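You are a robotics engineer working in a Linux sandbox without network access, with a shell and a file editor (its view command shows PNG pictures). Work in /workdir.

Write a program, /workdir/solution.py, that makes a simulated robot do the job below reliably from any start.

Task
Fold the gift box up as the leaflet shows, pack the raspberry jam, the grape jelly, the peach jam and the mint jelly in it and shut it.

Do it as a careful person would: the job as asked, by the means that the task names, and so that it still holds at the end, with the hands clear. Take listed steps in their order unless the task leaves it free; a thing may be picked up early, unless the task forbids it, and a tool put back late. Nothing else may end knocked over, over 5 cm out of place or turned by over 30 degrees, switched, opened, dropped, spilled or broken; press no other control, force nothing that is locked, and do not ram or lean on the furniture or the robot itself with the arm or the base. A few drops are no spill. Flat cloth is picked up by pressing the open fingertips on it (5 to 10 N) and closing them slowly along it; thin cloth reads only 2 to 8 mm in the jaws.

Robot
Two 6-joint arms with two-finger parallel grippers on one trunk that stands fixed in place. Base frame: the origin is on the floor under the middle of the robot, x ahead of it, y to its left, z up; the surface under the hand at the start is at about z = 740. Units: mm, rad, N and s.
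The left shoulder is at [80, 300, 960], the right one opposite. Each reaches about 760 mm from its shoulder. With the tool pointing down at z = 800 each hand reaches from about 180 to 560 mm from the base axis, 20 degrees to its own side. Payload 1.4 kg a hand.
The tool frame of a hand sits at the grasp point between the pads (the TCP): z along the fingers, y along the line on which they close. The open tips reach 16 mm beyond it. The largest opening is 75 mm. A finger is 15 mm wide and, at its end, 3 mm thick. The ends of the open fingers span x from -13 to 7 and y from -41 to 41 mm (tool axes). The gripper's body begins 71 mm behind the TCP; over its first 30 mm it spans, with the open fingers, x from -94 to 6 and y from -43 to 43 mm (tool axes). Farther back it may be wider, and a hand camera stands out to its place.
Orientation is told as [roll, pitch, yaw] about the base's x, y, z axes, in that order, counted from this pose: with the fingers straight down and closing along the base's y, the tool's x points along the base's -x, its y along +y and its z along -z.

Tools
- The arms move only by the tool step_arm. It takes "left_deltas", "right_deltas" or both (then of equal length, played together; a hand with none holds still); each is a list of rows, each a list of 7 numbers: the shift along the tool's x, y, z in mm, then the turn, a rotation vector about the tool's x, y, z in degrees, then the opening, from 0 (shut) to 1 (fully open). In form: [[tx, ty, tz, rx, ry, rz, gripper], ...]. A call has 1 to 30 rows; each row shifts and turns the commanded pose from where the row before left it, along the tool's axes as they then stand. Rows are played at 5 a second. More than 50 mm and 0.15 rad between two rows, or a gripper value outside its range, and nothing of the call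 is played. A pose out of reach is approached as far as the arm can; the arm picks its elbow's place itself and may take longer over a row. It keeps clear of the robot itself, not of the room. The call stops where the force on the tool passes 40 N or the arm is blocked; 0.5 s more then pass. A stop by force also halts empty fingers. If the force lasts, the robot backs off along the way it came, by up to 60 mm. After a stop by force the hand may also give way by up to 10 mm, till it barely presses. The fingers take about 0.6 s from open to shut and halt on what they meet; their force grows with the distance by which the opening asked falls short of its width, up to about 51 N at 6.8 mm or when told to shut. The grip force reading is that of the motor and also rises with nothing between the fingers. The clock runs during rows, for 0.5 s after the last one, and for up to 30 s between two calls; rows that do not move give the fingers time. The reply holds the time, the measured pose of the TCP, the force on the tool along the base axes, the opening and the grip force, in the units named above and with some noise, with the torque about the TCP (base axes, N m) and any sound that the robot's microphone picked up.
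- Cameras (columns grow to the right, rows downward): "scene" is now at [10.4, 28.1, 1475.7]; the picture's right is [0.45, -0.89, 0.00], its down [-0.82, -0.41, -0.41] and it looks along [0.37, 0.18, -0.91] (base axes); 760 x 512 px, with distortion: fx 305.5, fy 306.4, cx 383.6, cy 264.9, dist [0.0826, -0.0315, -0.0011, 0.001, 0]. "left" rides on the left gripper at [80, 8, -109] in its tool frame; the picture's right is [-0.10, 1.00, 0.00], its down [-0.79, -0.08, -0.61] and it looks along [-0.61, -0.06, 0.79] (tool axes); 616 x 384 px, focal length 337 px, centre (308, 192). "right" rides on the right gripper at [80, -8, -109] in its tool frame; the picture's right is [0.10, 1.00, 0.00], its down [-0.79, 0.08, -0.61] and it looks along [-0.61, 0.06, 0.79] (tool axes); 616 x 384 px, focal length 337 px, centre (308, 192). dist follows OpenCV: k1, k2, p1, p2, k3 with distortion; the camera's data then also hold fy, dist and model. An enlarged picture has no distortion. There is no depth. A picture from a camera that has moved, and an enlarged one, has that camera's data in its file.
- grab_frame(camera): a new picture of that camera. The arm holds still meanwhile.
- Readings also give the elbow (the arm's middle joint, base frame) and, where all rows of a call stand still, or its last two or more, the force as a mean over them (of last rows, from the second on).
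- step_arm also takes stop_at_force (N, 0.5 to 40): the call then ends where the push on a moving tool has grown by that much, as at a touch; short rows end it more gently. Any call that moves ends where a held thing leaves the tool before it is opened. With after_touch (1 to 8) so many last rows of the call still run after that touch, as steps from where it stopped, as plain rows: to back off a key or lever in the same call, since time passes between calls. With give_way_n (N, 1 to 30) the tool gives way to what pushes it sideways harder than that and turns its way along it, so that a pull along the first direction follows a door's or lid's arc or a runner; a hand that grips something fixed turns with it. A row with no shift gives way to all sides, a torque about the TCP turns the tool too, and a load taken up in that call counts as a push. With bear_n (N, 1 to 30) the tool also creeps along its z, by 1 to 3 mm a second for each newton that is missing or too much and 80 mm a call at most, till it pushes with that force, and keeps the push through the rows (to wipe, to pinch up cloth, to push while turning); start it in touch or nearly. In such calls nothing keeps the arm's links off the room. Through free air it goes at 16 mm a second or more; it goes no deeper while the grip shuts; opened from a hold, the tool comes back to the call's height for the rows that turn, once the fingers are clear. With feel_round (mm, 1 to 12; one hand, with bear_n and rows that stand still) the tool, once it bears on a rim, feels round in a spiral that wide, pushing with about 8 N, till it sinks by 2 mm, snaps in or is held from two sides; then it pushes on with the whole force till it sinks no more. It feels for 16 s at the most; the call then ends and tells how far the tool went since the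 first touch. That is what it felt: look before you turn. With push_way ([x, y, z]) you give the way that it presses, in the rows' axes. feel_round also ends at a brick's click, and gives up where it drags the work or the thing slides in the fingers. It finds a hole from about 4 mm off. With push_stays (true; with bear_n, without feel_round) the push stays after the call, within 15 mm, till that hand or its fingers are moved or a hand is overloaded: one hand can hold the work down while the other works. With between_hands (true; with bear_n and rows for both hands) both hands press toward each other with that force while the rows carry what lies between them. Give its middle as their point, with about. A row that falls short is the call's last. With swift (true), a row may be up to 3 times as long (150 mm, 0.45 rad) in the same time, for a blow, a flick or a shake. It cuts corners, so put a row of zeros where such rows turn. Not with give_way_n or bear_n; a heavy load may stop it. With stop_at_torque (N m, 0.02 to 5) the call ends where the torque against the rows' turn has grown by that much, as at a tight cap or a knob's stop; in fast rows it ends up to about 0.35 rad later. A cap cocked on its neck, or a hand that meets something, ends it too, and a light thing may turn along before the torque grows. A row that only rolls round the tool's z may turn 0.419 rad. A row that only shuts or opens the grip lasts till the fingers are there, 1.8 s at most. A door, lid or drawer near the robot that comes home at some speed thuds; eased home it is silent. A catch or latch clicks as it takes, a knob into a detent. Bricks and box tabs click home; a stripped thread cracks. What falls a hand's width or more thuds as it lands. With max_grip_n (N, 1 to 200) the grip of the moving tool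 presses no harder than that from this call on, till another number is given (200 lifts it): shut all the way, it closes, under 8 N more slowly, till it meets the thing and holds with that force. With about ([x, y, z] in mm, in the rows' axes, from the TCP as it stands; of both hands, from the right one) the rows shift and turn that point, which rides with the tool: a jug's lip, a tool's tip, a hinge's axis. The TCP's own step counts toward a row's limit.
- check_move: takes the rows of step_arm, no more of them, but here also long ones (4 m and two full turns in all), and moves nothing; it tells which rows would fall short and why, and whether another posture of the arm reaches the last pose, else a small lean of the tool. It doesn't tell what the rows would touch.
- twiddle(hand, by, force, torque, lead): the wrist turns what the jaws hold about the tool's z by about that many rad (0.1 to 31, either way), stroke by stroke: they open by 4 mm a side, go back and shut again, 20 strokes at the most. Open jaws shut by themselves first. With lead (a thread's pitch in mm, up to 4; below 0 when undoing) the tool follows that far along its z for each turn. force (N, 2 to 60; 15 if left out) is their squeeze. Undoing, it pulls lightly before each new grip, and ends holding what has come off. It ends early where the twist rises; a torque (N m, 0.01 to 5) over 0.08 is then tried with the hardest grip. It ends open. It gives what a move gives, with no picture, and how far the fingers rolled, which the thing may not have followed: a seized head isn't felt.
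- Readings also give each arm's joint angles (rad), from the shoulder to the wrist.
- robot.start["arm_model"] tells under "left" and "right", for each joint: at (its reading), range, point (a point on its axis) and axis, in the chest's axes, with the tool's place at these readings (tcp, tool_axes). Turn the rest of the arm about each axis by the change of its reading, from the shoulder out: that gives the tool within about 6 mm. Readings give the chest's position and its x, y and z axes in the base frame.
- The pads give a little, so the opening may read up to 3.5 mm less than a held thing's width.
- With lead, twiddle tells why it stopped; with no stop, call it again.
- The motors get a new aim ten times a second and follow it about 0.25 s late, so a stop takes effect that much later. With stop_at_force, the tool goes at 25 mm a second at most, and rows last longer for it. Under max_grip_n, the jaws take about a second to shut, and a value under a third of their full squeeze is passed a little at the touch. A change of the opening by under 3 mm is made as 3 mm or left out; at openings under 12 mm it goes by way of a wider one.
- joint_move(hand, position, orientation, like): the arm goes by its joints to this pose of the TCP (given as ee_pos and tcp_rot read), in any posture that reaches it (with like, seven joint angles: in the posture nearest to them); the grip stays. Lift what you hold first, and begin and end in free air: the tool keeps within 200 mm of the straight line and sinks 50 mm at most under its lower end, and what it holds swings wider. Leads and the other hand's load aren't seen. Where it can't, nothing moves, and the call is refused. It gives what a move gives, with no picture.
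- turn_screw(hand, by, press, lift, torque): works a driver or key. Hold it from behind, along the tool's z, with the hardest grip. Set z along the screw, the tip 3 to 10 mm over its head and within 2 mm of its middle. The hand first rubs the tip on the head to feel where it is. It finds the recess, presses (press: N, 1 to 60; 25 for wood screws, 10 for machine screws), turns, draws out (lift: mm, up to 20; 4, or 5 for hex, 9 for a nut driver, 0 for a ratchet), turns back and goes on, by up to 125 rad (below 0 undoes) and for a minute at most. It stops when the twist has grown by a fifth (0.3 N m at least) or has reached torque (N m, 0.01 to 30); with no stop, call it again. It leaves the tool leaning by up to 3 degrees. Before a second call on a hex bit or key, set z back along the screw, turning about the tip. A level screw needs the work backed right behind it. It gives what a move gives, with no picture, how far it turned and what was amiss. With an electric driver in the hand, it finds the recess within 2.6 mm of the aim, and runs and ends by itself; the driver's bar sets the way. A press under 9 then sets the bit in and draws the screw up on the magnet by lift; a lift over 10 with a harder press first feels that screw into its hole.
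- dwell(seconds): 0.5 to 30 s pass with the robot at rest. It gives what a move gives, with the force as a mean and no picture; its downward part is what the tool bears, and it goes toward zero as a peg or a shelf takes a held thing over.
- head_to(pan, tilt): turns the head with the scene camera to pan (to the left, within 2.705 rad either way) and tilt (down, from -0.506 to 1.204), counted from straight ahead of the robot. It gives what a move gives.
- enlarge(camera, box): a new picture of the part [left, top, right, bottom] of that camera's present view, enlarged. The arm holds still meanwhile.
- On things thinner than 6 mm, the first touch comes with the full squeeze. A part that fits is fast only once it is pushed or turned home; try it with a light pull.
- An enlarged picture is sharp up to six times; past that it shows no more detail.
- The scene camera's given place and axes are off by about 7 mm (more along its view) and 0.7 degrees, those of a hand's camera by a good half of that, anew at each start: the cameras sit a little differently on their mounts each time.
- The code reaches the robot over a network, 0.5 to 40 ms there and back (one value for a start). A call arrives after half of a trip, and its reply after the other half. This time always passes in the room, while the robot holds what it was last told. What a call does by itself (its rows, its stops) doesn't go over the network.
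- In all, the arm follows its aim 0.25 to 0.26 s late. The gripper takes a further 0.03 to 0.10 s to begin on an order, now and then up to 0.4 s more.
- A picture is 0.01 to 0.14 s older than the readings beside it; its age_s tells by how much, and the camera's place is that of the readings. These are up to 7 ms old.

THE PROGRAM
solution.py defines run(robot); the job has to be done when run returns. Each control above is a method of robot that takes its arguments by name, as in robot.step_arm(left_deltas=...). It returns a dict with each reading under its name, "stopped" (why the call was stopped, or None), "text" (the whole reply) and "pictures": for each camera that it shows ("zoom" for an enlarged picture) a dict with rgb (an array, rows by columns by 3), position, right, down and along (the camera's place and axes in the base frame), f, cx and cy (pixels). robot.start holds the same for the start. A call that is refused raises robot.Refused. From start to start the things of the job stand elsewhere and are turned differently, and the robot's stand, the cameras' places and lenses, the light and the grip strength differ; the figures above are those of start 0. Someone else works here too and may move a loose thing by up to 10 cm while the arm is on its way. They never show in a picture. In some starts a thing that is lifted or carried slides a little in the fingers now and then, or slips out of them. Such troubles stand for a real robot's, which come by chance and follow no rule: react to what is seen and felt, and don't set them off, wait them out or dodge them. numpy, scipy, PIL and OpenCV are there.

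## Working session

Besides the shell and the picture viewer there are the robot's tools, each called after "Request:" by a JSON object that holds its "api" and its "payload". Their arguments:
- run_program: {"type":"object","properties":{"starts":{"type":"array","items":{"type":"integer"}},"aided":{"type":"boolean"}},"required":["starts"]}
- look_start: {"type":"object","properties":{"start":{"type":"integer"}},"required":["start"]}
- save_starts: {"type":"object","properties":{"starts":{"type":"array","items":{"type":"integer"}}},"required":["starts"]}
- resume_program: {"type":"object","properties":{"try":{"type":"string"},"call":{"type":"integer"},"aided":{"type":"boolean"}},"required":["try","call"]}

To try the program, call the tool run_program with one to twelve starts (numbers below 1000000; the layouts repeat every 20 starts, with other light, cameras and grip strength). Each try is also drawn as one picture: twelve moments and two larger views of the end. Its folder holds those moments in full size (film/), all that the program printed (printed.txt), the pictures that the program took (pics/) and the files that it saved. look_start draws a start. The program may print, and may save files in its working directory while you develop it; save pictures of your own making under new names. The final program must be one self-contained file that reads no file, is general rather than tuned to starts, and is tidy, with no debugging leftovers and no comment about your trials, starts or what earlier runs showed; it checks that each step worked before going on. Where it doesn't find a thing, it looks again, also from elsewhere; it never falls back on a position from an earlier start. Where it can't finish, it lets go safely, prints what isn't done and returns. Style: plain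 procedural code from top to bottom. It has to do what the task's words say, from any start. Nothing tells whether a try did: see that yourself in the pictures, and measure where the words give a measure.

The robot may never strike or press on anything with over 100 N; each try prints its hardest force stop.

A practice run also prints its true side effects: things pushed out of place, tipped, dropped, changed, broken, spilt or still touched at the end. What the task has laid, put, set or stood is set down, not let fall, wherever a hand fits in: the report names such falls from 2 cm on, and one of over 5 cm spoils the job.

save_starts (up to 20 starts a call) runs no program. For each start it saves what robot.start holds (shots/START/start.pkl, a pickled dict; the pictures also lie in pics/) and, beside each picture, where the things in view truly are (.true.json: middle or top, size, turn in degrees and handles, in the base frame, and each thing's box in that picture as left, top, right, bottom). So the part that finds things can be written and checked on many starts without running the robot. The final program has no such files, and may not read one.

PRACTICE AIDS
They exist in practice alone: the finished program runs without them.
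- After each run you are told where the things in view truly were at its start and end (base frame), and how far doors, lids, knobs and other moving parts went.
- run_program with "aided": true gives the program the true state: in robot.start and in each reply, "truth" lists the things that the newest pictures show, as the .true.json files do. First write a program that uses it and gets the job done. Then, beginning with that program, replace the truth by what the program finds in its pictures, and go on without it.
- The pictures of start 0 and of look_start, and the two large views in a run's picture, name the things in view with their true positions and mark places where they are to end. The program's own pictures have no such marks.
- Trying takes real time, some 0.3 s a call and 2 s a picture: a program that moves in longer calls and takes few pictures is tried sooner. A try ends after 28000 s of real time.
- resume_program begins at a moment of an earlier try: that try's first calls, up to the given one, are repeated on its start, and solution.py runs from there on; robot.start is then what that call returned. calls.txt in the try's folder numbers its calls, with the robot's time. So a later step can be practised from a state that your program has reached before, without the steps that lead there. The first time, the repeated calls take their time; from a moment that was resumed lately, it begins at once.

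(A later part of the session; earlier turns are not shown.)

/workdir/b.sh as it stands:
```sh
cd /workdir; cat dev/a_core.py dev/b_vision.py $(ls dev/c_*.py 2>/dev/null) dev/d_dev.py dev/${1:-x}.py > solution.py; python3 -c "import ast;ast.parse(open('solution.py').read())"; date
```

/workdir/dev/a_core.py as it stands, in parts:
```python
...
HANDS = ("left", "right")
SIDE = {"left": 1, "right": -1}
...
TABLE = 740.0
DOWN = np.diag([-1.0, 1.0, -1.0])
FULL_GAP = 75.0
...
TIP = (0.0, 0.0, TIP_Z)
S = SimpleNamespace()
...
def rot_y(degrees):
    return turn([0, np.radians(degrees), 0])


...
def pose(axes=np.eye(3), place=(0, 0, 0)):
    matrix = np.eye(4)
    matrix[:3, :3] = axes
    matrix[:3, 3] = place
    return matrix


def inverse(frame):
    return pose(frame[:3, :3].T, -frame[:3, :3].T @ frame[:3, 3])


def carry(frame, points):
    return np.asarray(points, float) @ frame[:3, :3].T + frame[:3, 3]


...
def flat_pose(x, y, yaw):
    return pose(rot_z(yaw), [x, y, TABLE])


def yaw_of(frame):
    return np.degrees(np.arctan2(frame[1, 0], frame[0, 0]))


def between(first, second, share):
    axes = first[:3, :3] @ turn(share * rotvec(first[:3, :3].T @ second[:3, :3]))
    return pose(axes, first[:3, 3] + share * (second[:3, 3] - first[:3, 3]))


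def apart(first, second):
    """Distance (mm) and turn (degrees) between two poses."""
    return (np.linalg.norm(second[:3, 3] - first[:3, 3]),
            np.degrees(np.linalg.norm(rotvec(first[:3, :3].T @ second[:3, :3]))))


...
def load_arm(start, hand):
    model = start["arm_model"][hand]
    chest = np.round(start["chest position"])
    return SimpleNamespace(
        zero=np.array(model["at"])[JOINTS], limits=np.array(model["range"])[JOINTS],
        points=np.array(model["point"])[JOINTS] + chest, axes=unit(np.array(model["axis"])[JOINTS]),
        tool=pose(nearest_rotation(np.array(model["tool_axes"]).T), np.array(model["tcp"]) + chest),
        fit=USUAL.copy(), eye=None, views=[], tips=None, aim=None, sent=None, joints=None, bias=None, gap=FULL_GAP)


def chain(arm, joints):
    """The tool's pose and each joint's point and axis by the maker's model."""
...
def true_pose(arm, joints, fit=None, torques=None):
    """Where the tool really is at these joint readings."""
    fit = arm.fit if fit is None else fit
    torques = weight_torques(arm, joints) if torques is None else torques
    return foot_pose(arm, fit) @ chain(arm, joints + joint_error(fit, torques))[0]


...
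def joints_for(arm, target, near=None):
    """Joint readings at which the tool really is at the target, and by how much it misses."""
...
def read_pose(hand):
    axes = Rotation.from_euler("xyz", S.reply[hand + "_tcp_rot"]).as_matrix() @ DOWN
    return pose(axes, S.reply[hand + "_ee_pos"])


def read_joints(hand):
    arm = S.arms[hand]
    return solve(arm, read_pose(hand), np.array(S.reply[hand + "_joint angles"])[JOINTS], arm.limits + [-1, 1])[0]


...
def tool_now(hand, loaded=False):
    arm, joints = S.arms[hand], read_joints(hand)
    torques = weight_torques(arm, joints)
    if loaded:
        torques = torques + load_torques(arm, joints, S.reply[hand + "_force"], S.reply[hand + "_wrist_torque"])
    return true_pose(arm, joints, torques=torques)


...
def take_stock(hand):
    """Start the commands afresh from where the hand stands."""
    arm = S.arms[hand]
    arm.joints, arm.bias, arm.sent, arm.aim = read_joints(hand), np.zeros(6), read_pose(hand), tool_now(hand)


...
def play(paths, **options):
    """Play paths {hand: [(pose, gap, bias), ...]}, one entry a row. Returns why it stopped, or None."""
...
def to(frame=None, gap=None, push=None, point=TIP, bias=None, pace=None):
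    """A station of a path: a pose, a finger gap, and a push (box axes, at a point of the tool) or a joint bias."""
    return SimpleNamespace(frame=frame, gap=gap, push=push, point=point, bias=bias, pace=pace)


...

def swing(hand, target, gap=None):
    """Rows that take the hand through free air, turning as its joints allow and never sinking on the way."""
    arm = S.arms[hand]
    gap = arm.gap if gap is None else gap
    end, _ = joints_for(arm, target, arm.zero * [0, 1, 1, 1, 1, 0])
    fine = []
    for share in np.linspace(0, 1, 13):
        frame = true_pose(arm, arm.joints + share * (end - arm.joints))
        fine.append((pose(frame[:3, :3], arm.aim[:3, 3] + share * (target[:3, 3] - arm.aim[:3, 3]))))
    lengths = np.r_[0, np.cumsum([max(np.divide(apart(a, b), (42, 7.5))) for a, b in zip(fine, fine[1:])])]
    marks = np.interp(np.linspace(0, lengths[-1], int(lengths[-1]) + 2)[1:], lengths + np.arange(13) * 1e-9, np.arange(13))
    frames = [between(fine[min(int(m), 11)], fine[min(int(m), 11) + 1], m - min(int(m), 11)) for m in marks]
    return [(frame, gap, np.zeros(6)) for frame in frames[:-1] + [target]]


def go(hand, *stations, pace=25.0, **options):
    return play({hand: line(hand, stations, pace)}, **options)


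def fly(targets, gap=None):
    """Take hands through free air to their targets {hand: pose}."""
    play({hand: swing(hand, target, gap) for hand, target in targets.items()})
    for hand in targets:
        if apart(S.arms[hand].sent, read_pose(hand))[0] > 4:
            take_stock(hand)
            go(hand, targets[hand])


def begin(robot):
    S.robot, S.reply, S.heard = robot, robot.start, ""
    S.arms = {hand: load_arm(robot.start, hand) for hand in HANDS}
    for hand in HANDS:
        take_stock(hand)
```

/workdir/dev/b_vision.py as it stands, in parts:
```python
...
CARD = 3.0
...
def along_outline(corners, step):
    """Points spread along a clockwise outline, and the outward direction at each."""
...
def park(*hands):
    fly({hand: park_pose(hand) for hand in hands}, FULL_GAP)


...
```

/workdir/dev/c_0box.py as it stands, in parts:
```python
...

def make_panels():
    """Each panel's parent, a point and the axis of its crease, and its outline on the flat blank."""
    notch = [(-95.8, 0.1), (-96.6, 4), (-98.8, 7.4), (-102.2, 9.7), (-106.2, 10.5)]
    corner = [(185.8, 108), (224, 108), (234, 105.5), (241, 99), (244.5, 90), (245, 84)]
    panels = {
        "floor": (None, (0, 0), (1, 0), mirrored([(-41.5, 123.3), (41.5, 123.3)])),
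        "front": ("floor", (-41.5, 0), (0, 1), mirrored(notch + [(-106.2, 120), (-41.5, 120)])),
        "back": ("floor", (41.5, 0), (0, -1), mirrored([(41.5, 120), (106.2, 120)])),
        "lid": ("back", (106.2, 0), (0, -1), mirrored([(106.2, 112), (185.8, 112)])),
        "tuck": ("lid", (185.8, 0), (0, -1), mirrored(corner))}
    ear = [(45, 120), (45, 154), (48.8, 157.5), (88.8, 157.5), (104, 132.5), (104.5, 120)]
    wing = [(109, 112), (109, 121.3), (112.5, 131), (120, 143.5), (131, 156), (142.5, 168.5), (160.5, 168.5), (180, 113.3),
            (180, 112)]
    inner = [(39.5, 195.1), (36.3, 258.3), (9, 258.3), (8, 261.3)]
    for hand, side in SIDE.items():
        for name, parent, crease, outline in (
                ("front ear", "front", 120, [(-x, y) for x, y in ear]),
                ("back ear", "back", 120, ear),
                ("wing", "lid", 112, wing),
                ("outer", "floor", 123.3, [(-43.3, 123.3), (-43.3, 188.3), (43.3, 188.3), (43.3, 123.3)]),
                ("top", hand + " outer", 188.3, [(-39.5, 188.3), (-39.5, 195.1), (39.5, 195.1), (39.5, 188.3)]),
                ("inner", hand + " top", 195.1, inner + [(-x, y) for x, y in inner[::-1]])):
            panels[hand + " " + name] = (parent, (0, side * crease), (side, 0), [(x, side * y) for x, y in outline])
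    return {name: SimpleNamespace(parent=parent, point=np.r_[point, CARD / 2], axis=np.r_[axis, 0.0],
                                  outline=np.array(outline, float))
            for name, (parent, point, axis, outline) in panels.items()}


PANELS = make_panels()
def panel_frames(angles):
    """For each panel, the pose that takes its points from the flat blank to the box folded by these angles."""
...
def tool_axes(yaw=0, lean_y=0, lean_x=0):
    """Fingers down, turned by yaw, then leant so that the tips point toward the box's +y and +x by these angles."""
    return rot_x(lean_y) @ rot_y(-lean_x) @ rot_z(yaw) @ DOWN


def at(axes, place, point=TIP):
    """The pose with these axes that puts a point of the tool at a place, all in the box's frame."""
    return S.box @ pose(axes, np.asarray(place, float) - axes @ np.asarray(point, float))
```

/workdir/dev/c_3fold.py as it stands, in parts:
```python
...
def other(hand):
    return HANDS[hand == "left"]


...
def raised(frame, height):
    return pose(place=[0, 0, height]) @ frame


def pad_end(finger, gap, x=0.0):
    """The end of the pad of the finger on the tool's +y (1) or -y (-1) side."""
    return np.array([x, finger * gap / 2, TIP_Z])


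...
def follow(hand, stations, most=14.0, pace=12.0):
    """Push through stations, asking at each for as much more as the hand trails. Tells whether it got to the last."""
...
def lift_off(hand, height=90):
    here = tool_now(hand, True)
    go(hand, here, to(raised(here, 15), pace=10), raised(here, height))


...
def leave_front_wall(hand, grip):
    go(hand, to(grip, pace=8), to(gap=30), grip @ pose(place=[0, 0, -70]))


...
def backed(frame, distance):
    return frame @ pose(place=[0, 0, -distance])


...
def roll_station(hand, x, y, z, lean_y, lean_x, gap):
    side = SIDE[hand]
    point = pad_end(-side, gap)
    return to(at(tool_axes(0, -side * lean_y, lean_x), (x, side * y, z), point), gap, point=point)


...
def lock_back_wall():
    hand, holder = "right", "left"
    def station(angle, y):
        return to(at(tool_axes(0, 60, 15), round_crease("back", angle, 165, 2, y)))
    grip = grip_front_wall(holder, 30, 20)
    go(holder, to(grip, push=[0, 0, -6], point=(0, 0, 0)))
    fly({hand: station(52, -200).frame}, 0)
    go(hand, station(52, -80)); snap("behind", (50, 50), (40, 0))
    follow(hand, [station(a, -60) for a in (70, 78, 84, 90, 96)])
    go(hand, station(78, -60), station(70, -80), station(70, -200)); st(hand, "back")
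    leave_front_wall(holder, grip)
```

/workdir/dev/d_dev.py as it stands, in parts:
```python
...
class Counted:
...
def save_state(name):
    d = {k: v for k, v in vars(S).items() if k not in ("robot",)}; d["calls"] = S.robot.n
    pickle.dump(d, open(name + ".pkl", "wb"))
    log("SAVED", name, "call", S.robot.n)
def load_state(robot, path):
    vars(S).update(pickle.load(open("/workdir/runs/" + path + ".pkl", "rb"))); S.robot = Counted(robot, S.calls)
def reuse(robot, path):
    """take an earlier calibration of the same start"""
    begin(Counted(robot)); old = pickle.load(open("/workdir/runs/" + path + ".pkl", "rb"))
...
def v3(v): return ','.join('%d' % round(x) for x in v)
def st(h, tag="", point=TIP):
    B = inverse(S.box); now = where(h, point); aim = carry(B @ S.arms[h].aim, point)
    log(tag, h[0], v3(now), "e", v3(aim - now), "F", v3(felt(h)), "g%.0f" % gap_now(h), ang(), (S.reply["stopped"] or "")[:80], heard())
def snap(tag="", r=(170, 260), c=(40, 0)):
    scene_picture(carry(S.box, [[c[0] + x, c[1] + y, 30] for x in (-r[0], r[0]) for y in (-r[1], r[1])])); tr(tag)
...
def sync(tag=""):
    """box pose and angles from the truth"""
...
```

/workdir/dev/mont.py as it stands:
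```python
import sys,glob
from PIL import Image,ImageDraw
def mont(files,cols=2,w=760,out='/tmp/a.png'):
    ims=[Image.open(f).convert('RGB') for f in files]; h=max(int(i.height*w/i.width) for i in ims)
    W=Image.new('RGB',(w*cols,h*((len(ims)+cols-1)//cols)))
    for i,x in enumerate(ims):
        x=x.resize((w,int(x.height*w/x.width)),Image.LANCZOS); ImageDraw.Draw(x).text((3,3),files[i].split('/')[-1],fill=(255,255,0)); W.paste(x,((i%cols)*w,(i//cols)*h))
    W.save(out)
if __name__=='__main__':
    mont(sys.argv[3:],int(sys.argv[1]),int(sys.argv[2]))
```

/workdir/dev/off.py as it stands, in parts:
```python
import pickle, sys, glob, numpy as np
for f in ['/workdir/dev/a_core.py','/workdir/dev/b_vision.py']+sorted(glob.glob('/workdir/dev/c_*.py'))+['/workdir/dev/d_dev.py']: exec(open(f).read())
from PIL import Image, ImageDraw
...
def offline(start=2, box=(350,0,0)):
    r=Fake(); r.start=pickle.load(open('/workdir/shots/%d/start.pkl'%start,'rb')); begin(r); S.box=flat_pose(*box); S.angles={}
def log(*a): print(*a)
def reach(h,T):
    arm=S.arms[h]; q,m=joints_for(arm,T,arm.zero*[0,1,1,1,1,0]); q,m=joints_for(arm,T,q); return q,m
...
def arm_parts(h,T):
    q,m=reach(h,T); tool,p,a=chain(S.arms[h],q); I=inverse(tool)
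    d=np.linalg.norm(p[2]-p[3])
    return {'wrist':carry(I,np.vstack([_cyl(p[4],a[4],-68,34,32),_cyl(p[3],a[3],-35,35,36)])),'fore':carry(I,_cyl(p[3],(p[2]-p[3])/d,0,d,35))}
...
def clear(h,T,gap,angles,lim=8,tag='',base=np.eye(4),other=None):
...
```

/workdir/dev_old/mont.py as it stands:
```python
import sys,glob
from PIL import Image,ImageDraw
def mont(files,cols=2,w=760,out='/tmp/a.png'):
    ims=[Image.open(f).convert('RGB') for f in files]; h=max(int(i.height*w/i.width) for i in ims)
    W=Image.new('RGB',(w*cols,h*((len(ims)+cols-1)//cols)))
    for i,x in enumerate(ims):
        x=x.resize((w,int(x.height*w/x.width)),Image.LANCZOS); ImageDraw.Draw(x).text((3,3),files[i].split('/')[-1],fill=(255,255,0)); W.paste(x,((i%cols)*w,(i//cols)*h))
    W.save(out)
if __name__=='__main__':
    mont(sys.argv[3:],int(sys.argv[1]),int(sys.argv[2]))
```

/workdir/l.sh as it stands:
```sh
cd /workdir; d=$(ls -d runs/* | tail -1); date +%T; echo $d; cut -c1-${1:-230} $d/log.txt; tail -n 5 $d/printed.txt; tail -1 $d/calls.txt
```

```bash
cd /workdir; python3 - <<'E'
import re
s=open('dev/a_core.py').read()
a=s.index('def swing('); b=s.index('def go(')
s=s[:a]+s[b:]
a=s.index('def fly('); b=s.index('def begin(')
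s=s[:a]+s[b:]
s=s.replace('S.robot, S.reply, S.heard = robot, robot.start, ""','S.robot, S.reply, S.heard = robot, robot.start, ""\n    S.box, S.angles, S.jars = None, {}, {}')
open('dev/a_core.py','w').write(s)
E
cat > dev/c_1way.py <<'E'


# ---------------------------------------------------------------- ways through free air

# The hand as balls (x, y, z, radius in the tool's frame); a finger's y counts from its pad.
HAND_BALLS = np.array([[-20, 20, -72, 30], [-20, -20, -72, 30], [-68, 20, -72, 30], [-68, -20, -72, 30],
                       [-44, 0, -115, 34], [-44, 0, -160, 40], [80, 0, -120, 28], [30, 0, -126, 14]], float)
FINGER_BALLS = np.array([[0, 1, 10, 8], [-6, 3, -6, 13], [-14, 5, -24, 20], [-22, 9, -46, 26], [-62, 10, -52, 24]], float)
MARGIN = 22.0
DETOURS = [None, (0, 0), (50, 0), (0, 90), (110, 0), (50, 90), (180, 0), (110, 90), (0, 180), (110, 180)]


def arm_balls(hand, frame, gap, joints):
    """Middles and radii of balls that cover the hand, the wrist and the forearm."""
    tool, points, axes = chain(S.arms[hand], joints)
    finger = FINGER_BALLS + [0, gap / 2, 0, 0]
    balls = np.vstack([HAND_BALLS, finger, finger * [1, -1, 1, 1]])
    limb = [points[4] - 40 * axes[4], points[4], *np.linspace(points[3], points[2], 6)]
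    return (np.vstack([carry(frame, balls[:, :3]), carry(frame @ inverse(tool), limb)]),
            np.r_[balls[:, 3], 38, 40, [44] * 6])


def obstacles():
    """Points on the box and on the jars that stand outside it."""
    points = [[0, 0, 0]]
    if S.box is not None:
        frames = panel_frames(S.angles)
        points += [carry(S.box @ frames[name], panel.grid) for name, panel in PANELS.items()]
    ring = np.array([[21 * np.cos(a), 21 * np.sin(a), z] for a in np.arange(0, 6.2, 0.52) for z in (20, 42)])
    points += [ring + [x, y, TABLE] for x, y in S.jars.values()]
    return np.vstack(points)


def ease(hand, joints):
    """How far (rad) the arm is from its limits, and its elbow from folding onto the trunk."""
    limits = S.arms[hand].limits
    return min(np.min(joints - limits[:, 0]), np.min(limits[:, 1] - joints), 2.5 - joints[2])


def reach(hand, frame):
    """The joints for a pose, and their ease, which is negative where the arm can't get there."""
    joints, miss = joints_for(S.arms[hand], frame, S.arms[hand].zero * [0, 1, 1, 1, 1, 0])
    return joints, ease(hand, joints) - miss / 10


def detour(hand, target, way):
    """Poses to the target, a row apart: straight, or by way of points that lie higher and farther out."""
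    arm = S.arms[hand]
    start, end = arm.aim[:3, 3], target[:3, 3]
    final = reach(hand, target)[0]
    shares = np.linspace(0, 1, 13)[:, None]
    axes = [true_pose(arm, joints)[:3, :3] for joints in arm.joints + shares * (final - arm.joints)]
    axes[0], axes[-1] = arm.aim[:3, :3], target[:3, :3]
    places = start + shares * (end - start)
    if way is not None:
        places = places + [0, SIDE[hand] * way[1], 0]
        places[:, 2] = max(start[2], end[2]) + way[0]
    fine = [arm.aim] + [pose(*pair) for pair in zip(axes, places)] + [target]
    lengths = np.cumsum([0] + [max(np.divide(apart(a, b), (42, 7.5))) + 1e-9 for a, b in zip(fine, fine[1:])])
    marks = np.interp(np.linspace(0, lengths[-1], int(lengths[-1]) + 2)[1:-1], lengths, np.arange(len(fine)))
    return [between(fine[int(mark)], fine[int(mark) + 1], mark % 1) for mark in marks] + [target]


def swing(hand, target, gap, things):
    """Rows along the shortest of a few ways that keeps clear of the things, or else along the clearest."""
    arm, best = S.arms[hand], (np.inf, None)
    for way in DETOURS:
        frames, joints, cost = detour(hand, target, way), arm.joints, 0.0
        for frame in frames[:-1]:
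            joints, miss = joints_for(arm, frame, joints)
            middles, radii = arm_balls(hand, frame, max(gap, arm.gap), joints)
            if arm.load:
                middles, radii = np.vstack([middles, carry(frame, TIP)]), np.r_[radii, 36]
            room = np.minimum(things.query(middles)[0], middles[:, 2] - TABLE) - radii
            cost += max(MARGIN - room.min(), 0) ** 2 + 20 * max(miss - 1, 0) + 2000 * max(-ease(hand, joints), 0)
        best = min(best, (cost + 8 * len(frames), frames), key=lambda pair: pair[0])
        if cost < 30:
            break
    if best[0] - 8 * len(best[1]) > 400: log("tight way", hand, best[0], len(best[1]))
    return [(frame, gap, np.zeros(6)) for frame in best[1]]


def fly(targets, gap=None):
    """Take hands through free air to their targets {hand: pose}."""
    paths = {}
    for hand, target in targets.items():
        points = [obstacles()]
        if other(hand) not in targets:
            middles, radii = arm_balls(other(hand), tool_now(other(hand)), FULL_GAP, read_joints(other(hand)))
            points += [middles + radii[:, None] * way for way in np.vstack([np.eye(3), -np.eye(3)])]
        paths[hand] = swing(hand, target, S.arms[hand].gap if gap is None else gap, cKDTree(np.vstack(points)))
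    if play(paths): log("FLY STOP", S.reply["stopped"])
    for hand in targets:
        if apart(S.arms[hand].sent, read_pose(hand))[0] > 4:
            take_stock(hand)
            go(hand, targets[hand])
E
python3 - <<'E'
s=open('/workdir/dev/a_core.py').read()
s=s.replace("bias=None, gap=FULL_GAP)","bias=None, gap=FULL_GAP,\n        load=None)")
open('/workdir/dev/a_core.py','w').write(s)
s=open('/workdir/dev/c_0box.py').read()
s=s.replace('''                                  outline=np.array(outline, float))''','''                                  outline=np.array(outline, float), grid=spread_over(outline))''')
s=s.replace('''def make_panels():''','''def spread_over(outline, step=12):
    """Points on the flat blank along an outline and inside it."""
    corners = np.array(outline, np.float32)
    xs, ys = (np.arange(low + step / 2, high, step) for low, high in zip(corners.min(0), corners.max(0)))
    inside = [(x, y) for x in xs for y in ys if cv2.pointPolygonTest(corners, (float(x), float(y)), False) > 0]
    points = np.vstack([along_outline(corners, step)[0], corners, *inside])
    return np.c_[points, np.full(len(points), CARD / 2)]


def make_panels():''')
open('/workdir/dev/c_0box.py','w').write(s)
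s=open('/workdir/dev/d_dev.py').read()
s=s.replace('''S.robot = Counted(robot, S.calls)''','''S.robot = Counted(robot, S.calls)
    if not hasattr(S, "jars"): S.jars = {}
    for a in S.arms.values(): a.load = getattr(a, "load", None)''')
open('/workdir/dev/d_dev.py','w').write(s)
s=open('/workdir/dev/off.py').read()
s=s.replace("def reach(h,T):","def reach2(h,T):").replace("q,m=reach(h,T)","q,m=reach2(h,T)")
open('/workdir/dev/off.py','w').write(s)
E
cat > dev/c_2jars.py <<'E'


# ---------------------------------------------------------------- jars

JAR_HEIGHT = 42.0
JAR_WIDTH = 43.0
PACK_LEAN = 40


def jar_grip(place, yaw, lean, height=29):
    """The pose that holds a jar standing at a place of the table."""
    axes = tool_axes(0, 0, lean)
    return flat_pose(place[0], place[1], yaw) @ pose(axes, [lean / 10, 0, height] - axes @ TIP)


def pick_jar(hand, name, lean):
    place = S.jars.pop(name)
    things = cKDTree(obstacles())

    def merit(grip):
        joints, margin = reach(hand, grip)
        middles, radii = arm_balls(hand, grip, FULL_GAP, joints)
        room = (things.query(middles)[0] - radii).min()
        return min(margin, reach(hand, raised(grip, 60))[1], room / 60, 0.4) - 0.001 * abs(yaw_of(grip @ pose(DOWN)))

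    grip = max((jar_grip(place, yaw, lean) for yaw in range(-90, 91, 15)), key=merit)
    S.jars[name] = place
    log("grip yaw", yaw_of(grip @ pose(DOWN)), merit(grip))
    fly({hand: raised(grip, 60)}, FULL_GAP)
    go(hand, raised(grip, 30), to(raised(grip, -2), pace=15))
    go(hand, to(gap=0), max_grip_n=25); st(hand, "jar")
    go(hand, raised(grip, 70), pace=35)
    del S.jars[name]
    S.arms[hand].load = name


def pack_jar(hand, y):
    axes = tool_axes(0, 0, PACK_LEAN)
    fly({hand: at(axes, (-30, y, 112))})
    go(hand, at(axes, (-6, y, 108)), at(axes, (4, y, 76)), to(at(axes, (8, y, 29)), pace=10)); st(hand, "set")
    go(hand, to(gap=47), to(), max_grip_n=200); st(hand, "open")
    S.arms[hand].load = None
    go(hand, to(at(axes, (4, y, 60)), pace=12), at(axes, (-20, y, 100)))
E
cat > dev/c_5lid.py <<'E'


# ---------------------------------------------------------------- the lid

BUILT = {"front": 90, "back": 90, **{hand + " " + part: 90 for hand in HANDS
                                     for part in ("front ear", "back ear", "outer", "top", "inner")}}


def flap_station(axes, name, angle, spot, lid=0, slack=0):
    """The front fingertip on a spot of one of the lid's flaps, and the other finger behind the lid."""
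    frames = panel_frames({"back": 90, "lid": lid, name: angle})
    tip = carry(frames[name], [*spot, 0])
    depth = carry(inverse(frames["lid"]), tip)[2] / abs(frames["lid"][:3, 2] @ axes[:, 1])
    gap = min(depth + slack, FULL_GAP)
    point = pad_end(-np.sign(axes[0, 1]), gap, 3)
    return to(at(axes, tip, point), gap, point=point)


def tuck_station(hand, tuck, slack=0, reach=45, lid=0, tilt=0, lean=30):
    side = SIDE[hand]
    axes = rot_y(-tilt) @ tool_axes(-90 * side, -lean * side)
    return flap_station(axes, "tuck", tuck, (185.8 + reach, 10 * side), lid, slack)


def wing_station(hand, wing, slack=0, reach=42):
    side = SIDE[hand]
    return flap_station(tool_axes(90 * side, -68 * side), hand + " wing", wing, (149, side * (112 + reach)), 0, slack)


def hold_lid(hand):
    """Take the upright lid by its faces, over the flat wing."""
    side = SIDE[hand]
    grip = at(tool_axes(90 * side, -72 * side), (41.5, side * 98, 108))
    fly({hand: backed(grip, 90)}, 50)
    go(hand, to(grip, pace=20), to(gap=0), max_grip_n=200)
    go(hand, to(grip, push=[0, 0, -4])); st(hand, "lid held")
    return grip


TUCK_PATH = [(-22, 99), (5, 99), (30, 99), (55, 99), (80, 99), (100, 99), (118, 20), (125, 2), (140, 0), (155, 0), (165, 0)]
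WING_PATH = [(-22, 99), (5, 99), (35, 99), (65, 99), (95, 99), (118, 20), (125, 2), (140, 0), (150, 0), (157, 0)]


def fold_flap(hand, station, path):
    first = station(hand, *path[0]).frame
    fly({hand: backed(first, 45)}, FULL_GAP)
    go(hand, first)
    follow(hand, [station(hand, *step) for step in path[1:]])
    snap("over", (60, 170), (20, 0))
    S.robot.dwell(seconds=3)
    go(hand, station(hand, 135), station(hand, 115, 15), station(hand, 85, 99), pace=15)
    go(hand, backed(station(hand, 85, 99).frame, 50)); snap("rest", (60, 170), (20, 0))


def shut_lid(hand):
    side = SIDE[hand]
    first = tuck_station(hand, 75, 99, 42)
    fly({hand: backed(first.frame, 40)}, FULL_GAP)
    go(hand, first)
    follow(hand, [tuck_station(hand, *step) for step in ((100, 99, 42), (118, 15, 42), (124, 0, 42, 3), (124, 0, 40, 15, 4), (124, 0, 38, 28, 10),
                                                         (124, 0, 35, 40, 18), (124, 0, 32, 50, 25), (122, 0, 30, 58, 30))], most=30)
    snap("in", (60, 130), (0, 0)); save_state("s15")
    def station(lid, tilt):
        point = pad_end(side, FULL_GAP, 3)
        spot = carry(panel_frames({"back": 90, "lid": lid})["lid"], [106.2 + 58, 10 * side, 0])
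        return to(at(rot_y(-tilt) @ tool_axes(-90 * side, -30 * side), spot, point), FULL_GAP, point=point)
    follow(hand, [station(*step) for step in ((59, 25), (68, 20), (78, 15), (86, 15), (91, 15), (93, 15))], most=25)
    snap("down", (60, 130), (0, 0)); save_state("s16")
    S.robot.dwell(seconds=2)
    lift_off(hand)
E
cat > /tmp/t.py <<'E'
exec(open('/workdir/dev/off.py').read())
offline(2,(400,-9,0))
G=at(tool_axes(-90, 72), (41.5, -98, 108))
clear('right',G,3,BUILT,6,'hold'); clear('right',backed(G,90),50,BUILT,6,'hold')
for st_ in TUCK_PATH:
    s=tuck_station('left',*st_); clear('left',s.frame,s.gap,{**BUILT,'tuck':max(st_[0],0)},4,'T%d g%d'%(st_[0],s.gap),other=('right',G,3))
for st_ in WING_PATH:
    s=wing_station('left',*st_); clear('left',s.frame,s.gap,{**BUILT,'tuck':97,'left wing':max(st_[0],0)},4,'W%d g%d'%(st_[0],s.gap))
for st_ in ((75,99,42,0,0),(124, 0, 42, 3,0),(124, 0, 38, 28, 10),(122, 0, 30, 58, 30)):
    s=tuck_station('left',*st_); clear('left',s.frame,s.gap,{**BUILT,'tuck':st_[0],'lid':st_[3],'left wing':90,'right wing':90},4,'S%d g%d'%(st_[3],s.gap))
E
python3 /tmp/t.py
```

```text
hold r j4 0.27 q2 1.84 w [ 440. -294.  940.] | f+/lid -0@z16, f+/RW -0@z4, f-/lid 0@z16, f-/RW 0@z-18
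hold r j3 0.33 q2 1.55 w [ 481. -388.  957.] | 
T-22 g75 l j3 0.18 q2 0.48 w [ 477.   63. 1186.] | hands 126
T5 g75 l j3 0.31 q2 0.78 w [ 456.   64. 1190.] | f-/tuck -1@z16, hands 128
T30 g75 l j3 0.42 q2 0.99 w [ 438.   64. 1184.] | f-/tuck -1@z14, hands 126
T55 g75 l j3 0.53 q2 1.15 w [ 423.   64. 1171.] | f-/tuck -1@z14, hands 121
T80 g75 l j3 0.62 q2 1.27 w [ 415.   65. 1153.] | f-/tuck -1@z16, hands 112
T100 g75 l j3 0.68 q2 1.32 w [ 415.   64. 1137.] | f-/tuck -1@z16, hands 106
T118 g61 l j3 0.73 q2 1.37 w [ 413.   64. 1124.] | f-/tuck -1@z16, hands 101
T125 g41 l j3 0.77 q2 1.43 w [ 405.   65. 1119.] | f+/lid 2@z16, f+/tuck 3@z-4, f-/tuck -1@z16, hands 99
T140 g31 l j3 0.80 q2 1.43 w [ 408.   64. 1110.] | f+/lid -0@z16, f+/tuck 0@z-8, f-/tuck -1@z16, hands 98
T155 g21 l j3 0.80 q2 1.42 w [ 413.   64. 1103.] | f+/lid 0@z16, f+/tuck 0@z-18, f-/tuck -1@z16, hands 98
T165 g14 l j3 0.80 q2 1.40 w [ 417.   64. 1100.] | f+/lid 0@z16, f+/tuck 0@z-18, f-/tuck -0@z16, hands 97
W-22 g75 l j4 0.35 q2 1.41 w [509. 329. 952.] | 
W5 g75 l j4 0.35 q2 1.53 w [492. 333. 951.] | f+/LW -1@z16
W35 g75 l j4 0.35 q2 1.67 w [469. 326. 951.] | f+/LW -1@z16
W65 g75 l j4 0.34 q2 1.80 w [447. 309. 951.] | f+/LW -1@z16
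W95 g75 l j4 0.35 q2 1.88 w [433. 288. 951.] | f+/LW -1@z16
W118 g59 l j5 0.29 q2 1.93 w [421. 272. 950.] | f+/LW -1@z16
W125 g38 l j5 0.25 q2 1.98 w [411. 268. 949.] | f+/LW -1@z16, f-/lid 2@z16, f-/LW 3@z-4
W140 g29 l j5 0.20 q2 1.98 w [410. 260. 948.] | f+/LW -1@z16, f-/lid 0@z16, f-/LW 0@z-18
W150 g23 l j5 0.17 q2 1.97 w [411. 256. 948.] | f+/LW -1@z16, f-/lid 0@z16, f-/LW 0@z-10
W157 g19 l j5 0.16 q2 1.97 w [413. 254. 948.] | f+/LW -0@z16, f-/lid 0@z16, f-/LW 0@z-12
S0 g75 l j3 0.60 q2 1.23 w [ 419.   64. 1156.] | f-/tuck -1@z16
S3 g37 l j3 0.78 q2 1.44 w [ 402.   65. 1119.] | f+/lid -0@z16, f+/tuck 2@z-6, f-/tuck -1@z16
S28 g35 l j3 1.11 q2 1.78 w [ 345.   72. 1096.] | f+/lid -0@z16, f-/tuck -1@z16
S58 g31 l j2 0.85 q2 2.20 w [ 263.   86. 1042.] | f+/lid -1@z16, f-/tuck -1@z16
```

```bash
cd /workdir; cat > dev/x.py <<'E'
def jars_now():
    log([(x["name"][:5], v3(carry(inverse(S.box), x["centre"]))) for x in S.reply["truth"] if x["name"][-3:] in ("jam", "lly")])
def run(robot):
    load_state(robot, "036_start2/s6")
    hand, holder, side, grip = "left", "right", 1, S.grip
    for gap in (26, 20, 14, 8, 0):
        go(hand, roll_station(hand, 12, 124 - max(gap, 10), 17, 0, 35, gap), max_grip_n=200)
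    st(hand, "pinch")
    go(hand, to(gap=30), backed(S.arms[hand].aim, 90)); st(hand, "off"); snap("", (60, 70), (0, 120))
    leave_front_wall(holder, grip); S.angles.update(BUILT); S.angles["back"] = 75
    S.jars = {"r": (502, 373), "g": (597, 288), "p": (500, -422), "m": (593, -352)}
    park(*HANDS); sync("rolled"); S.angles.update(BUILT); S.angles["back"] = 75
    lock_back_wall()
    park(*HANDS); sync("locked"); S.angles.update(BUILT); save_state("s11")
    for hand, name, y in (("left", "r", 75), ("left", "g", 26), ("right", "p", -75), ("right", "m", -24)):
        pick_jar(hand, name, PACK_LEAN); pack_jar(hand, y)
        if abs(y) < 50: park(hand); sync("packed"); snap("", (60, 130), (0, 0)); jars_now()
    S.angles = dict(BUILT); save_state("s12")
E
sed -i 's/for a in (70, 78, 84, 90, 96)/for a in (70, 78, 84, 88)/' dev/c_3fold.py; sh b.sh
```

```text
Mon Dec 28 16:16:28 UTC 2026
```

Request:
{"api": "resume_program", "payload": {"try": "036_start2", "call": 272, "aided": true}}

```text
start 2: the program ran to its end; ended at 485 s after 64 calls; force stops 0; side effects: none; picture: runs/038_start2/film.png
truly, at the start (base frame, mm): gift box middle [384.0, -2.0, 741.0], turned -88.0 degrees; raspberry jam middle [479.0, 220.0, 761.0], turned -178.0 degrees; gift box inside top [388.0, -2.0, 743.0], turned -88.0 degrees; grape jelly middle [597.0, 288.0, 761.0], turned 22.0 degrees; peach jam middle [460.0, -335.0, 761.0], turned -1.0 degrees; mint jelly middle [593.0, -352.0, 761.0], turned -43.0 degrees; gift box left outer wall middle [379.0, 154.0, 741.0], turned to -0.0 degrees (shut 90.0, open 0.0); gift box left wall top middle [378.0, 190.0, 741.0], turned to -0.0 degrees (shut 90.0, open 0.0); gift box left front ear middle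 [308.0, 133.0, 741.0], turned to -0.0 degrees (shut 90.0, open 0.0); gift box left inner wall middle [377.0, 224.0, 741.0], turned to -0.0 degrees (shut 90.0, open 0.0); gift box left back ear middle [452.0, 138.0, 741.0], turned to 0.0 degrees (shut 90.0, open 0.0); gift box right front ear middle [316.0, -142.0, 741.0], turned to -0.0 degrees (shut 90.0, open 0.0); gift box left lid wing middle [525.0, 137.0, 741.0], turned to 0.0 degrees (shut 90.0, open 0.0); gift box front wall middle [310.0, -4.0, 741.0], turned to -0.0 degrees (shut 90.0, open 0.0); gift box right outer wall middle [388.0, -158.0, 741.0], turned to -0.0 degrees (shut 90.0, open 0.0); gift box right wall top middle [389.0, -194.0, 741.0], turned to -0.0 degrees (shut 90.0, open 0.0)
truly, at the end (base frame, mm): gift box middle [407.0, -13.0, 741.0], turned -91.0 degrees; raspberry jam middle [565.0, 437.0, 761.0], turned 170.0 degrees; gift box inside top [411.0, -13.0, 743.0], turned -91.0 degrees; grape jelly middle [425.0, 16.0, 764.0], turned 16.0 degrees; peach jam middle [409.0, -85.0, 764.0], turned -11.0 degrees; mint jelly middle [422.0, -29.0, 764.0], turned -40.0 degrees; gift box right lid wing middle [449.0, -148.0, 845.0], turned to 0.8 degrees (shut 90.0, open 0.0); gift box right wall top middle [405.0, -133.0, 807.0], turned to 82.2 degrees (shut 90.0, open 0.0); gift box right front ear middle [382.0, -133.0, 772.0], turned to 89.3 degrees (shut 90.0, open 0.0); gift box right outer wall middle [405.0, -136.0, 774.0], turned to 89.6 degrees (shut 90.0, open 0.0); gift box right inner wall middle [405.0, -129.0, 776.0], turned to 97.1 degrees (shut 90.0, open 0.0); gift box left lid wing middle [453.0, 122.0, 845.0], turned to -0.7 degrees (shut 90.0, open 0.0); gift box left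 wall top middle [409.0, 107.0, 808.0], turned to 69.7 degrees (shut 90.0, open 0.0); gift box left front ear middle [385.0, 108.0, 772.0], turned to 89.3 degrees (shut 90.0, open 0.0); gift box right back ear middle [430.0, -133.0, 773.0], turned to 89.3 degrees (shut 90.0, open 0.0); gift box left outer wall middle [409.0, 111.0, 774.0], turned to 89.8 degrees (shut 90.0, open 0.0)
truly, parts that move: gift box left outer wall turns from 90 (shut) to 0 (open) degrees: -0 at the start, -0 to 90.4 on the way, 89.8 at the end; gift box left wall top turns from 90 (shut) to 0 (open) degrees: -0 at the start, -0 to 99.9 on the way, 69.7 at the end; gift box left front ear turns from 90 (shut) to 0 (open) degrees: -0 at the start, -0 to 157 on the way, 89.3 at the end; gift box left inner wall turns from 90 (shut) to 0 (open) degrees: -0 at the start, -0 to 109.5 on the way, 107.9 at the end; gift box left back ear turns from 90 (shut) to 0 (open) degrees: 0 at the start, -0.7 to 156 on the way, 89.3 at the end; gift box right front ear turns from 90 (shut) to 0 (open) degrees: -0 at the start, -0 to 89.3 on the way, 89.3 at the end; gift box left lid wing turns from 90 (shut) to 0 (open) degrees: 0 at the start, -0.7 to 0 on the way, -0.7 at the end; gift box front wall turns from 90 (shut) to 0 (open) degrees: -0 at the start, -0 to 90 on the way, 89.8 at the end
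```

```bash
cd /workdir; sh l.sh
```

```text
16:22:12
runs/038_start2
 378.9 pinch l 13,118,19 e -1,-4,-2 F -1,3,7 g9 front=90 LBE=90 LFE=90 LI=109 LO=90 LT=71 RFE=89 RI=98 RO=90 RT=81  stopped in row 1 (left hand): the held thing left the tool; the commanded pose is now the measured one
 380.8 off l -39,113,91 e -1,1,-1 F 2,0,0 g31 back=68 LT=70  
 380.8  TRUTH ([400.0, -9.0, 741.0], -90.0, 0) 
 385.8 rolled TRUTH ([402.0, -7.0, 741.0], -90.0, 0) 
 397.1 behind TRUTH ([405.0, -8.0, 741.0], -90.0, 0) 
 398.6  f r 105,-61,156 e -4,1,0 F 2,-2,0 g0 back=77  
 399.6  f r 80,-59,162 e -1,-1,0 F 2,0,0 g0 back=87  
 400.6  f r 68,-60,167 e -6,0,-2 F 2,0,0 g0   
 401.3  f r 66,-63,168 e -16,3,-2 F 8,-1,0 g0 back=89  the left forearm leant on something, up to 10 N
 403.6 back r 99,-199,155 e 2,-1,0 F -2,1,0 g0   the left forearm leant on something, up to 9 N
 408.4 locked TRUTH ([403.0, -10.0, 741.0], -91.0, 0) RBE=89
 408.4 SAVED s11 call 297
 408.4 grip yaw 0.0 0.4
 415.7 jar l 97,384,26 e -1,0,1 F 1,1,0 g0   
 422.4 set l 8,75,29 e 0,0,0 F -1,-1,0 g0   
 423.9 open l 8,74,29 e 0,1,0 F 0,0,1 g47   
 425.4 grip yaw 0.0 0.4
 432.7 jar l 193,301,28 e 0,1,-1 F -1,0,0 g42   
 440.2 set l 8,25,32 e 0,1,-3 F -1,0,3 g42   
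 441.8 open l 7,25,32 e 1,1,-3 F 0,0,0 g47   
 446.3 packed TRUTH ([403.0, -10.0, 741.0], -91.0, 0) 
 446.3  TRUTH ([403.0, -10.0, 741.0], -91.0, 0) 
 446.3 [('raspb', '154,450,21'), ('grape', '2,20,24'), ('peach', '104,-410,21'), ('mint ', '196,-339,21')]
 446.3 grip yaw 0.0 0.4
 452.9 jar r 108,-410,24 e 1,0,3 F -1,0,1 g42   
 460.0 set r 9,-74,28 e -1,-1,1 F -1,-1,4 g42   
 461.9 open r 9,-72,28 e -1,-3,1 F 0,0,0 g47   
 463.5 grip yaw 0.0 0.4
 470.8 jar r 201,-337,26 e -2,-1,1 F -1,0,2 g42   
 478.6 set r 29,-11,48 e -21,-13,-19 F -8,-3,20 g42   
 480.1 open r 35,-7,49 e -27,-17,-20 F 0,-1,10 g47   
 484.5 packed TRUTH ([407.0, -13.0, 741.0], -91.0, 0) 
 484.5  TRUTH ([407.0, -13.0, 741.0], -91.0, 0) 
 484.5 [('raspb', '150,453,21'), ('grape', '17,29,24'), ('peach', '3,-72,24'), ('mint ', '15,-16,24')]
 484.5 SAVED s12 call 336
336 484.6 s enlarge
```

```bash
cd /workdir; ls runs/038_start2/pics | grep png; python3 dev/mont.py 2 760 $(ls runs/038_start2/pics/*zoom.png | sed -n '1p;3p') $(ls runs/038_start2/pics/*zoom.png | tail -n 2)
```

```text
321_zoom.png
328_zoom.png
332_zoom.png
339_zoom.png
348_zoom.png
367_zoom.png
368_zoom.png
389_zoom.png
390_zoom.png
```

View /tmp/a.png

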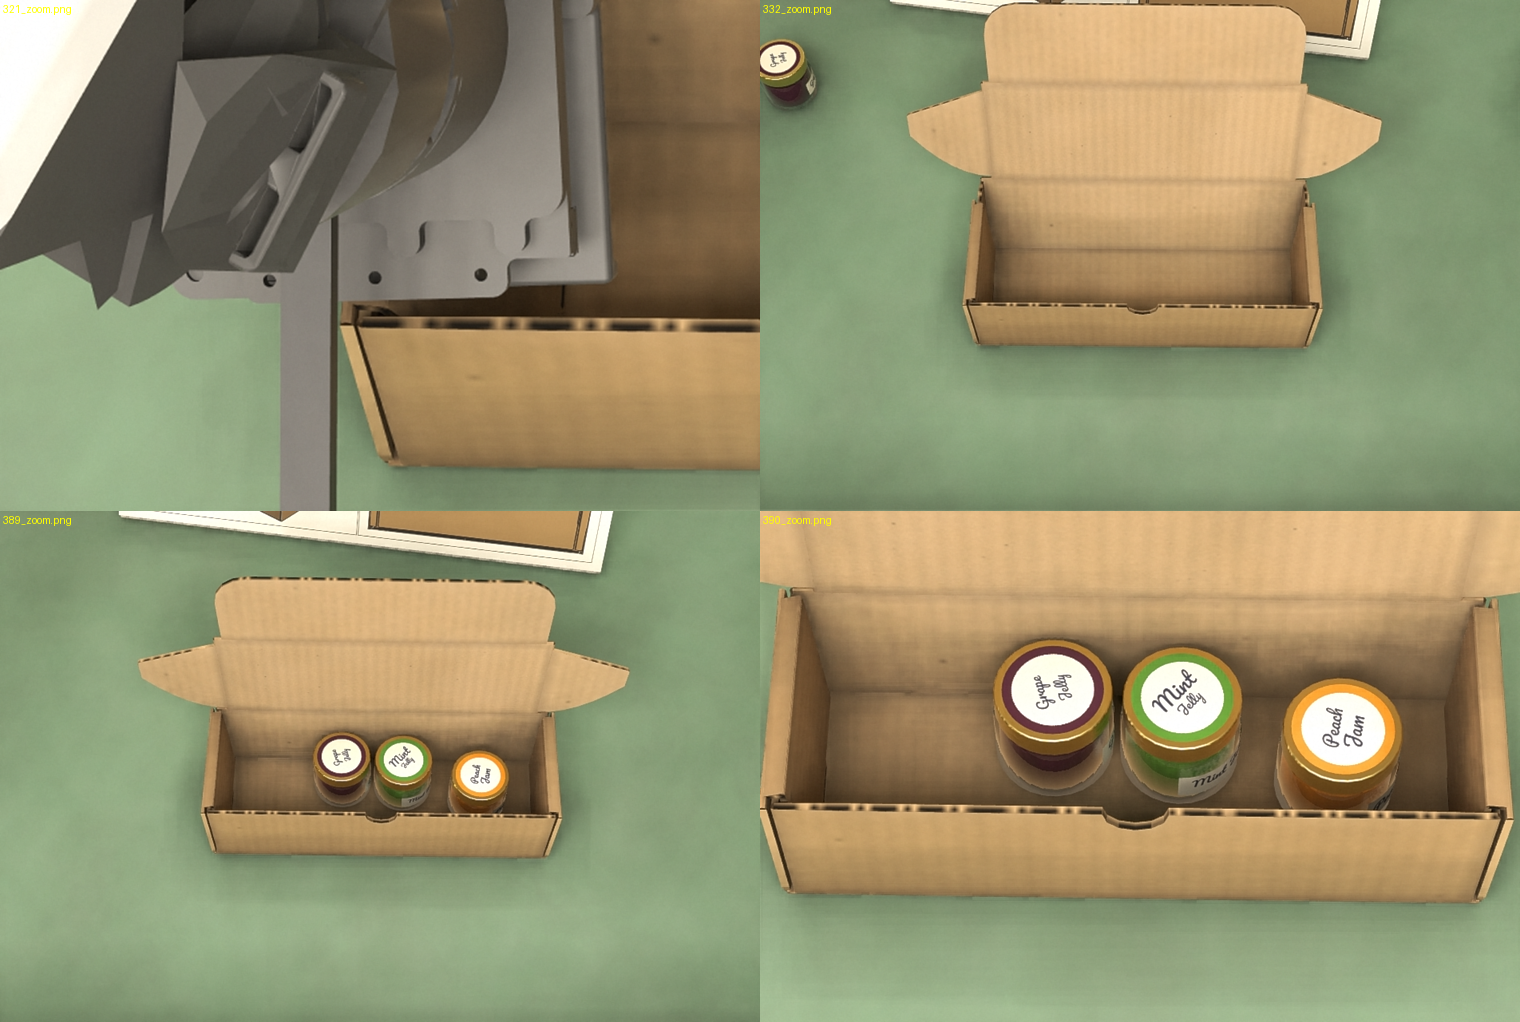

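```bash
cd /workdir; cat > dev/x.py <<'E'
def jars_now():
    log([(x["name"][:5], v3(carry(inverse(S.box), x["centre"]))) for x in S.reply["truth"] if x["name"][-3:] in ("jam", "lly")])
def run(robot):
    load_state(robot, "038_start2/s12"); S.jars = {"r": (565, 437)}
    grip = hold_lid("right")
    fold_flap("left", tuck_station, TUCK_PATH); S.angles["tuck"] = 95; save_state("s13")
    fold_flap("left", wing_station, WING_PATH); S.angles["left wing"] = 90
    go("right", to(grip), to(gap=50), backed(grip, 90))
    fold_flap("right", wing_station, WING_PATH); S.angles["right wing"] = 90
    park(*HANDS); sync("flaps"); snap("", (60, 130), (0, 0)); save_state("s14")
    shut_lid("left"); park("left"); sync("shut")
E
sh b.sh
```

```text
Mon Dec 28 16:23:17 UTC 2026
```

Request:
{"api": "resume_program", "payload": {"try": "038_start2", "call": 336, "aided": true}}

```text
start 2: the program ran to its end; ended at 582 s after 74 calls; force stops 1, the hardest at 45 N; side effects: none; picture: runs/039_start2/film.png
truly, at the start (base frame, mm): gift box middle [384.0, -2.0, 741.0], turned -88.0 degrees; raspberry jam middle [479.0, 220.0, 761.0], turned -178.0 degrees; gift box inside top [388.0, -2.0, 743.0], turned -88.0 degrees; grape jelly middle [597.0, 288.0, 761.0], turned 22.0 degrees; peach jam middle [460.0, -335.0, 761.0], turned -1.0 degrees; mint jelly middle [593.0, -352.0, 761.0], turned -43.0 degrees; gift box left outer wall middle [379.0, 154.0, 741.0], turned to -0.0 degrees (shut 90.0, open 0.0); gift box left wall top middle [378.0, 190.0, 741.0], turned to -0.0 degrees (shut 90.0, open 0.0); gift box left front ear middle [308.0, 133.0, 741.0], turned to -0.0 degrees (shut 90.0, open 0.0); gift box left inner wall middle [377.0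, 224.0, 741.0], turned to -0.0 degrees (shut 90.0, open 0.0); gift box left back ear middle [452.0, 138.0, 741.0], turned to 0.0 degrees (shut 90.0, open 0.0); gift box right front ear middle [316.0, -142.0, 741.0], turned to -0.0 degrees (shut 90.0, open 0.0); gift box left lid wing middle [525.0, 137.0, 741.0], turned to 0.0 degrees (shut 90.0, open 0.0); gift box front wall middle [310.0, -4.0, 741.0], turned to -0.0 degrees (shut 90.0, open 0.0); gift box right outer wall middle [388.0, -158.0, 741.0], turned to -0.0 degrees (shut 90.0, open 0.0); gift box right wall top middle [389.0, -194.0, 741.0], turned to -0.0 degrees (shut 90.0, open 0.0)
truly, at the end (base frame, mm): gift box middle [349.0, -4.0, 741.0], turned -92.0 degrees; raspberry jam middle [565.0, 437.0, 761.0], turned 170.0 degrees; gift box inside top [353.0, -4.0, 743.0], turned -92.0 degrees; grape jelly middle [357.0, 28.0, 764.0], turned 18.0 degrees; peach jam middle [352.0, -78.0, 764.0], turned -11.0 degrees; mint jelly middle [361.0, -18.0, 764.0], turned -36.0 degrees; gift box left wall top middle [354.0, 159.0, 797.0], turned to 42.8 degrees (shut 90.0, open 0.0); gift box right lid wing middle [365.0, -139.0, 837.0], turned to -1.3 degrees (shut 90.0, open 0.0); gift box left lid wing middle [372.0, 131.0, 837.0], turned to 1.2 degrees (shut 90.0, open 0.0); gift box left inner wall middle [353.0, 127.0, 806.0], turned to 73.8 degrees (shut 90.0, open 0.0); gift box right wall top middle [345.0, -124.0, 807.0], turned to 89.4 degrees (shut 90.0, open 0.0); gift box left outer wall middle [354.0, 139.0, 767.0], turned to 52.6 degrees (shut 90.0, open 0.0); gift box left front ear middle [329.0, 117.0, 772.0], turned to 90.3 degrees (shut 90.0, open 0.0); gift box right outer wall middle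 [345.0, -127.0, 774.0], turned to 89.6 degrees (shut 90.0, open 0.0); gift box right inner wall middle [345.0, -120.0, 775.0], turned to 90.0 degrees (shut 90.0, open 0.0); gift box left back ear middle [377.0, 116.0, 772.0], turned to 89.5 degrees (shut 90.0, open 0.0)
truly, parts that move: gift box left outer wall turns from 90 (shut) to 0 (open) degrees: -0 at the start, -0 to 90.3 on the way, 52.6 at the end; gift box left wall top turns from 90 (shut) to 0 (open) degrees: -0 at the start, -0 to 99.8 on the way, 42.8 at the end; gift box left front ear turns from 90 (shut) to 0 (open) degrees: -0 at the start, -0 to 94.6 on the way, 90.3 at the end; gift box left inner wall turns from 90 (shut) to 0 (open) degrees: -0 at the start, -0 to 109.5 on the way, 73.8 at the end; gift box left back ear turns from 90 (shut) to 0 (open) degrees: 0 at the start, 0 to 96.8 on the way, 89.5 at the end; gift box right front ear turns from 90 (shut) to 0 (open) degrees: -0 at the start, -0 to 89.3 on the way, 89.3 at the end; gift box left lid wing turns from 90 (shut) to 0 (open) degrees: 0 at the start, -0.7 to 15.2 on the way, 1.2 at the end; gift box front wall turns from 90 (shut) to 0 (open) degrees: -0 at the start, -0 to 90.1 on the way, 90.1 at the end
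```

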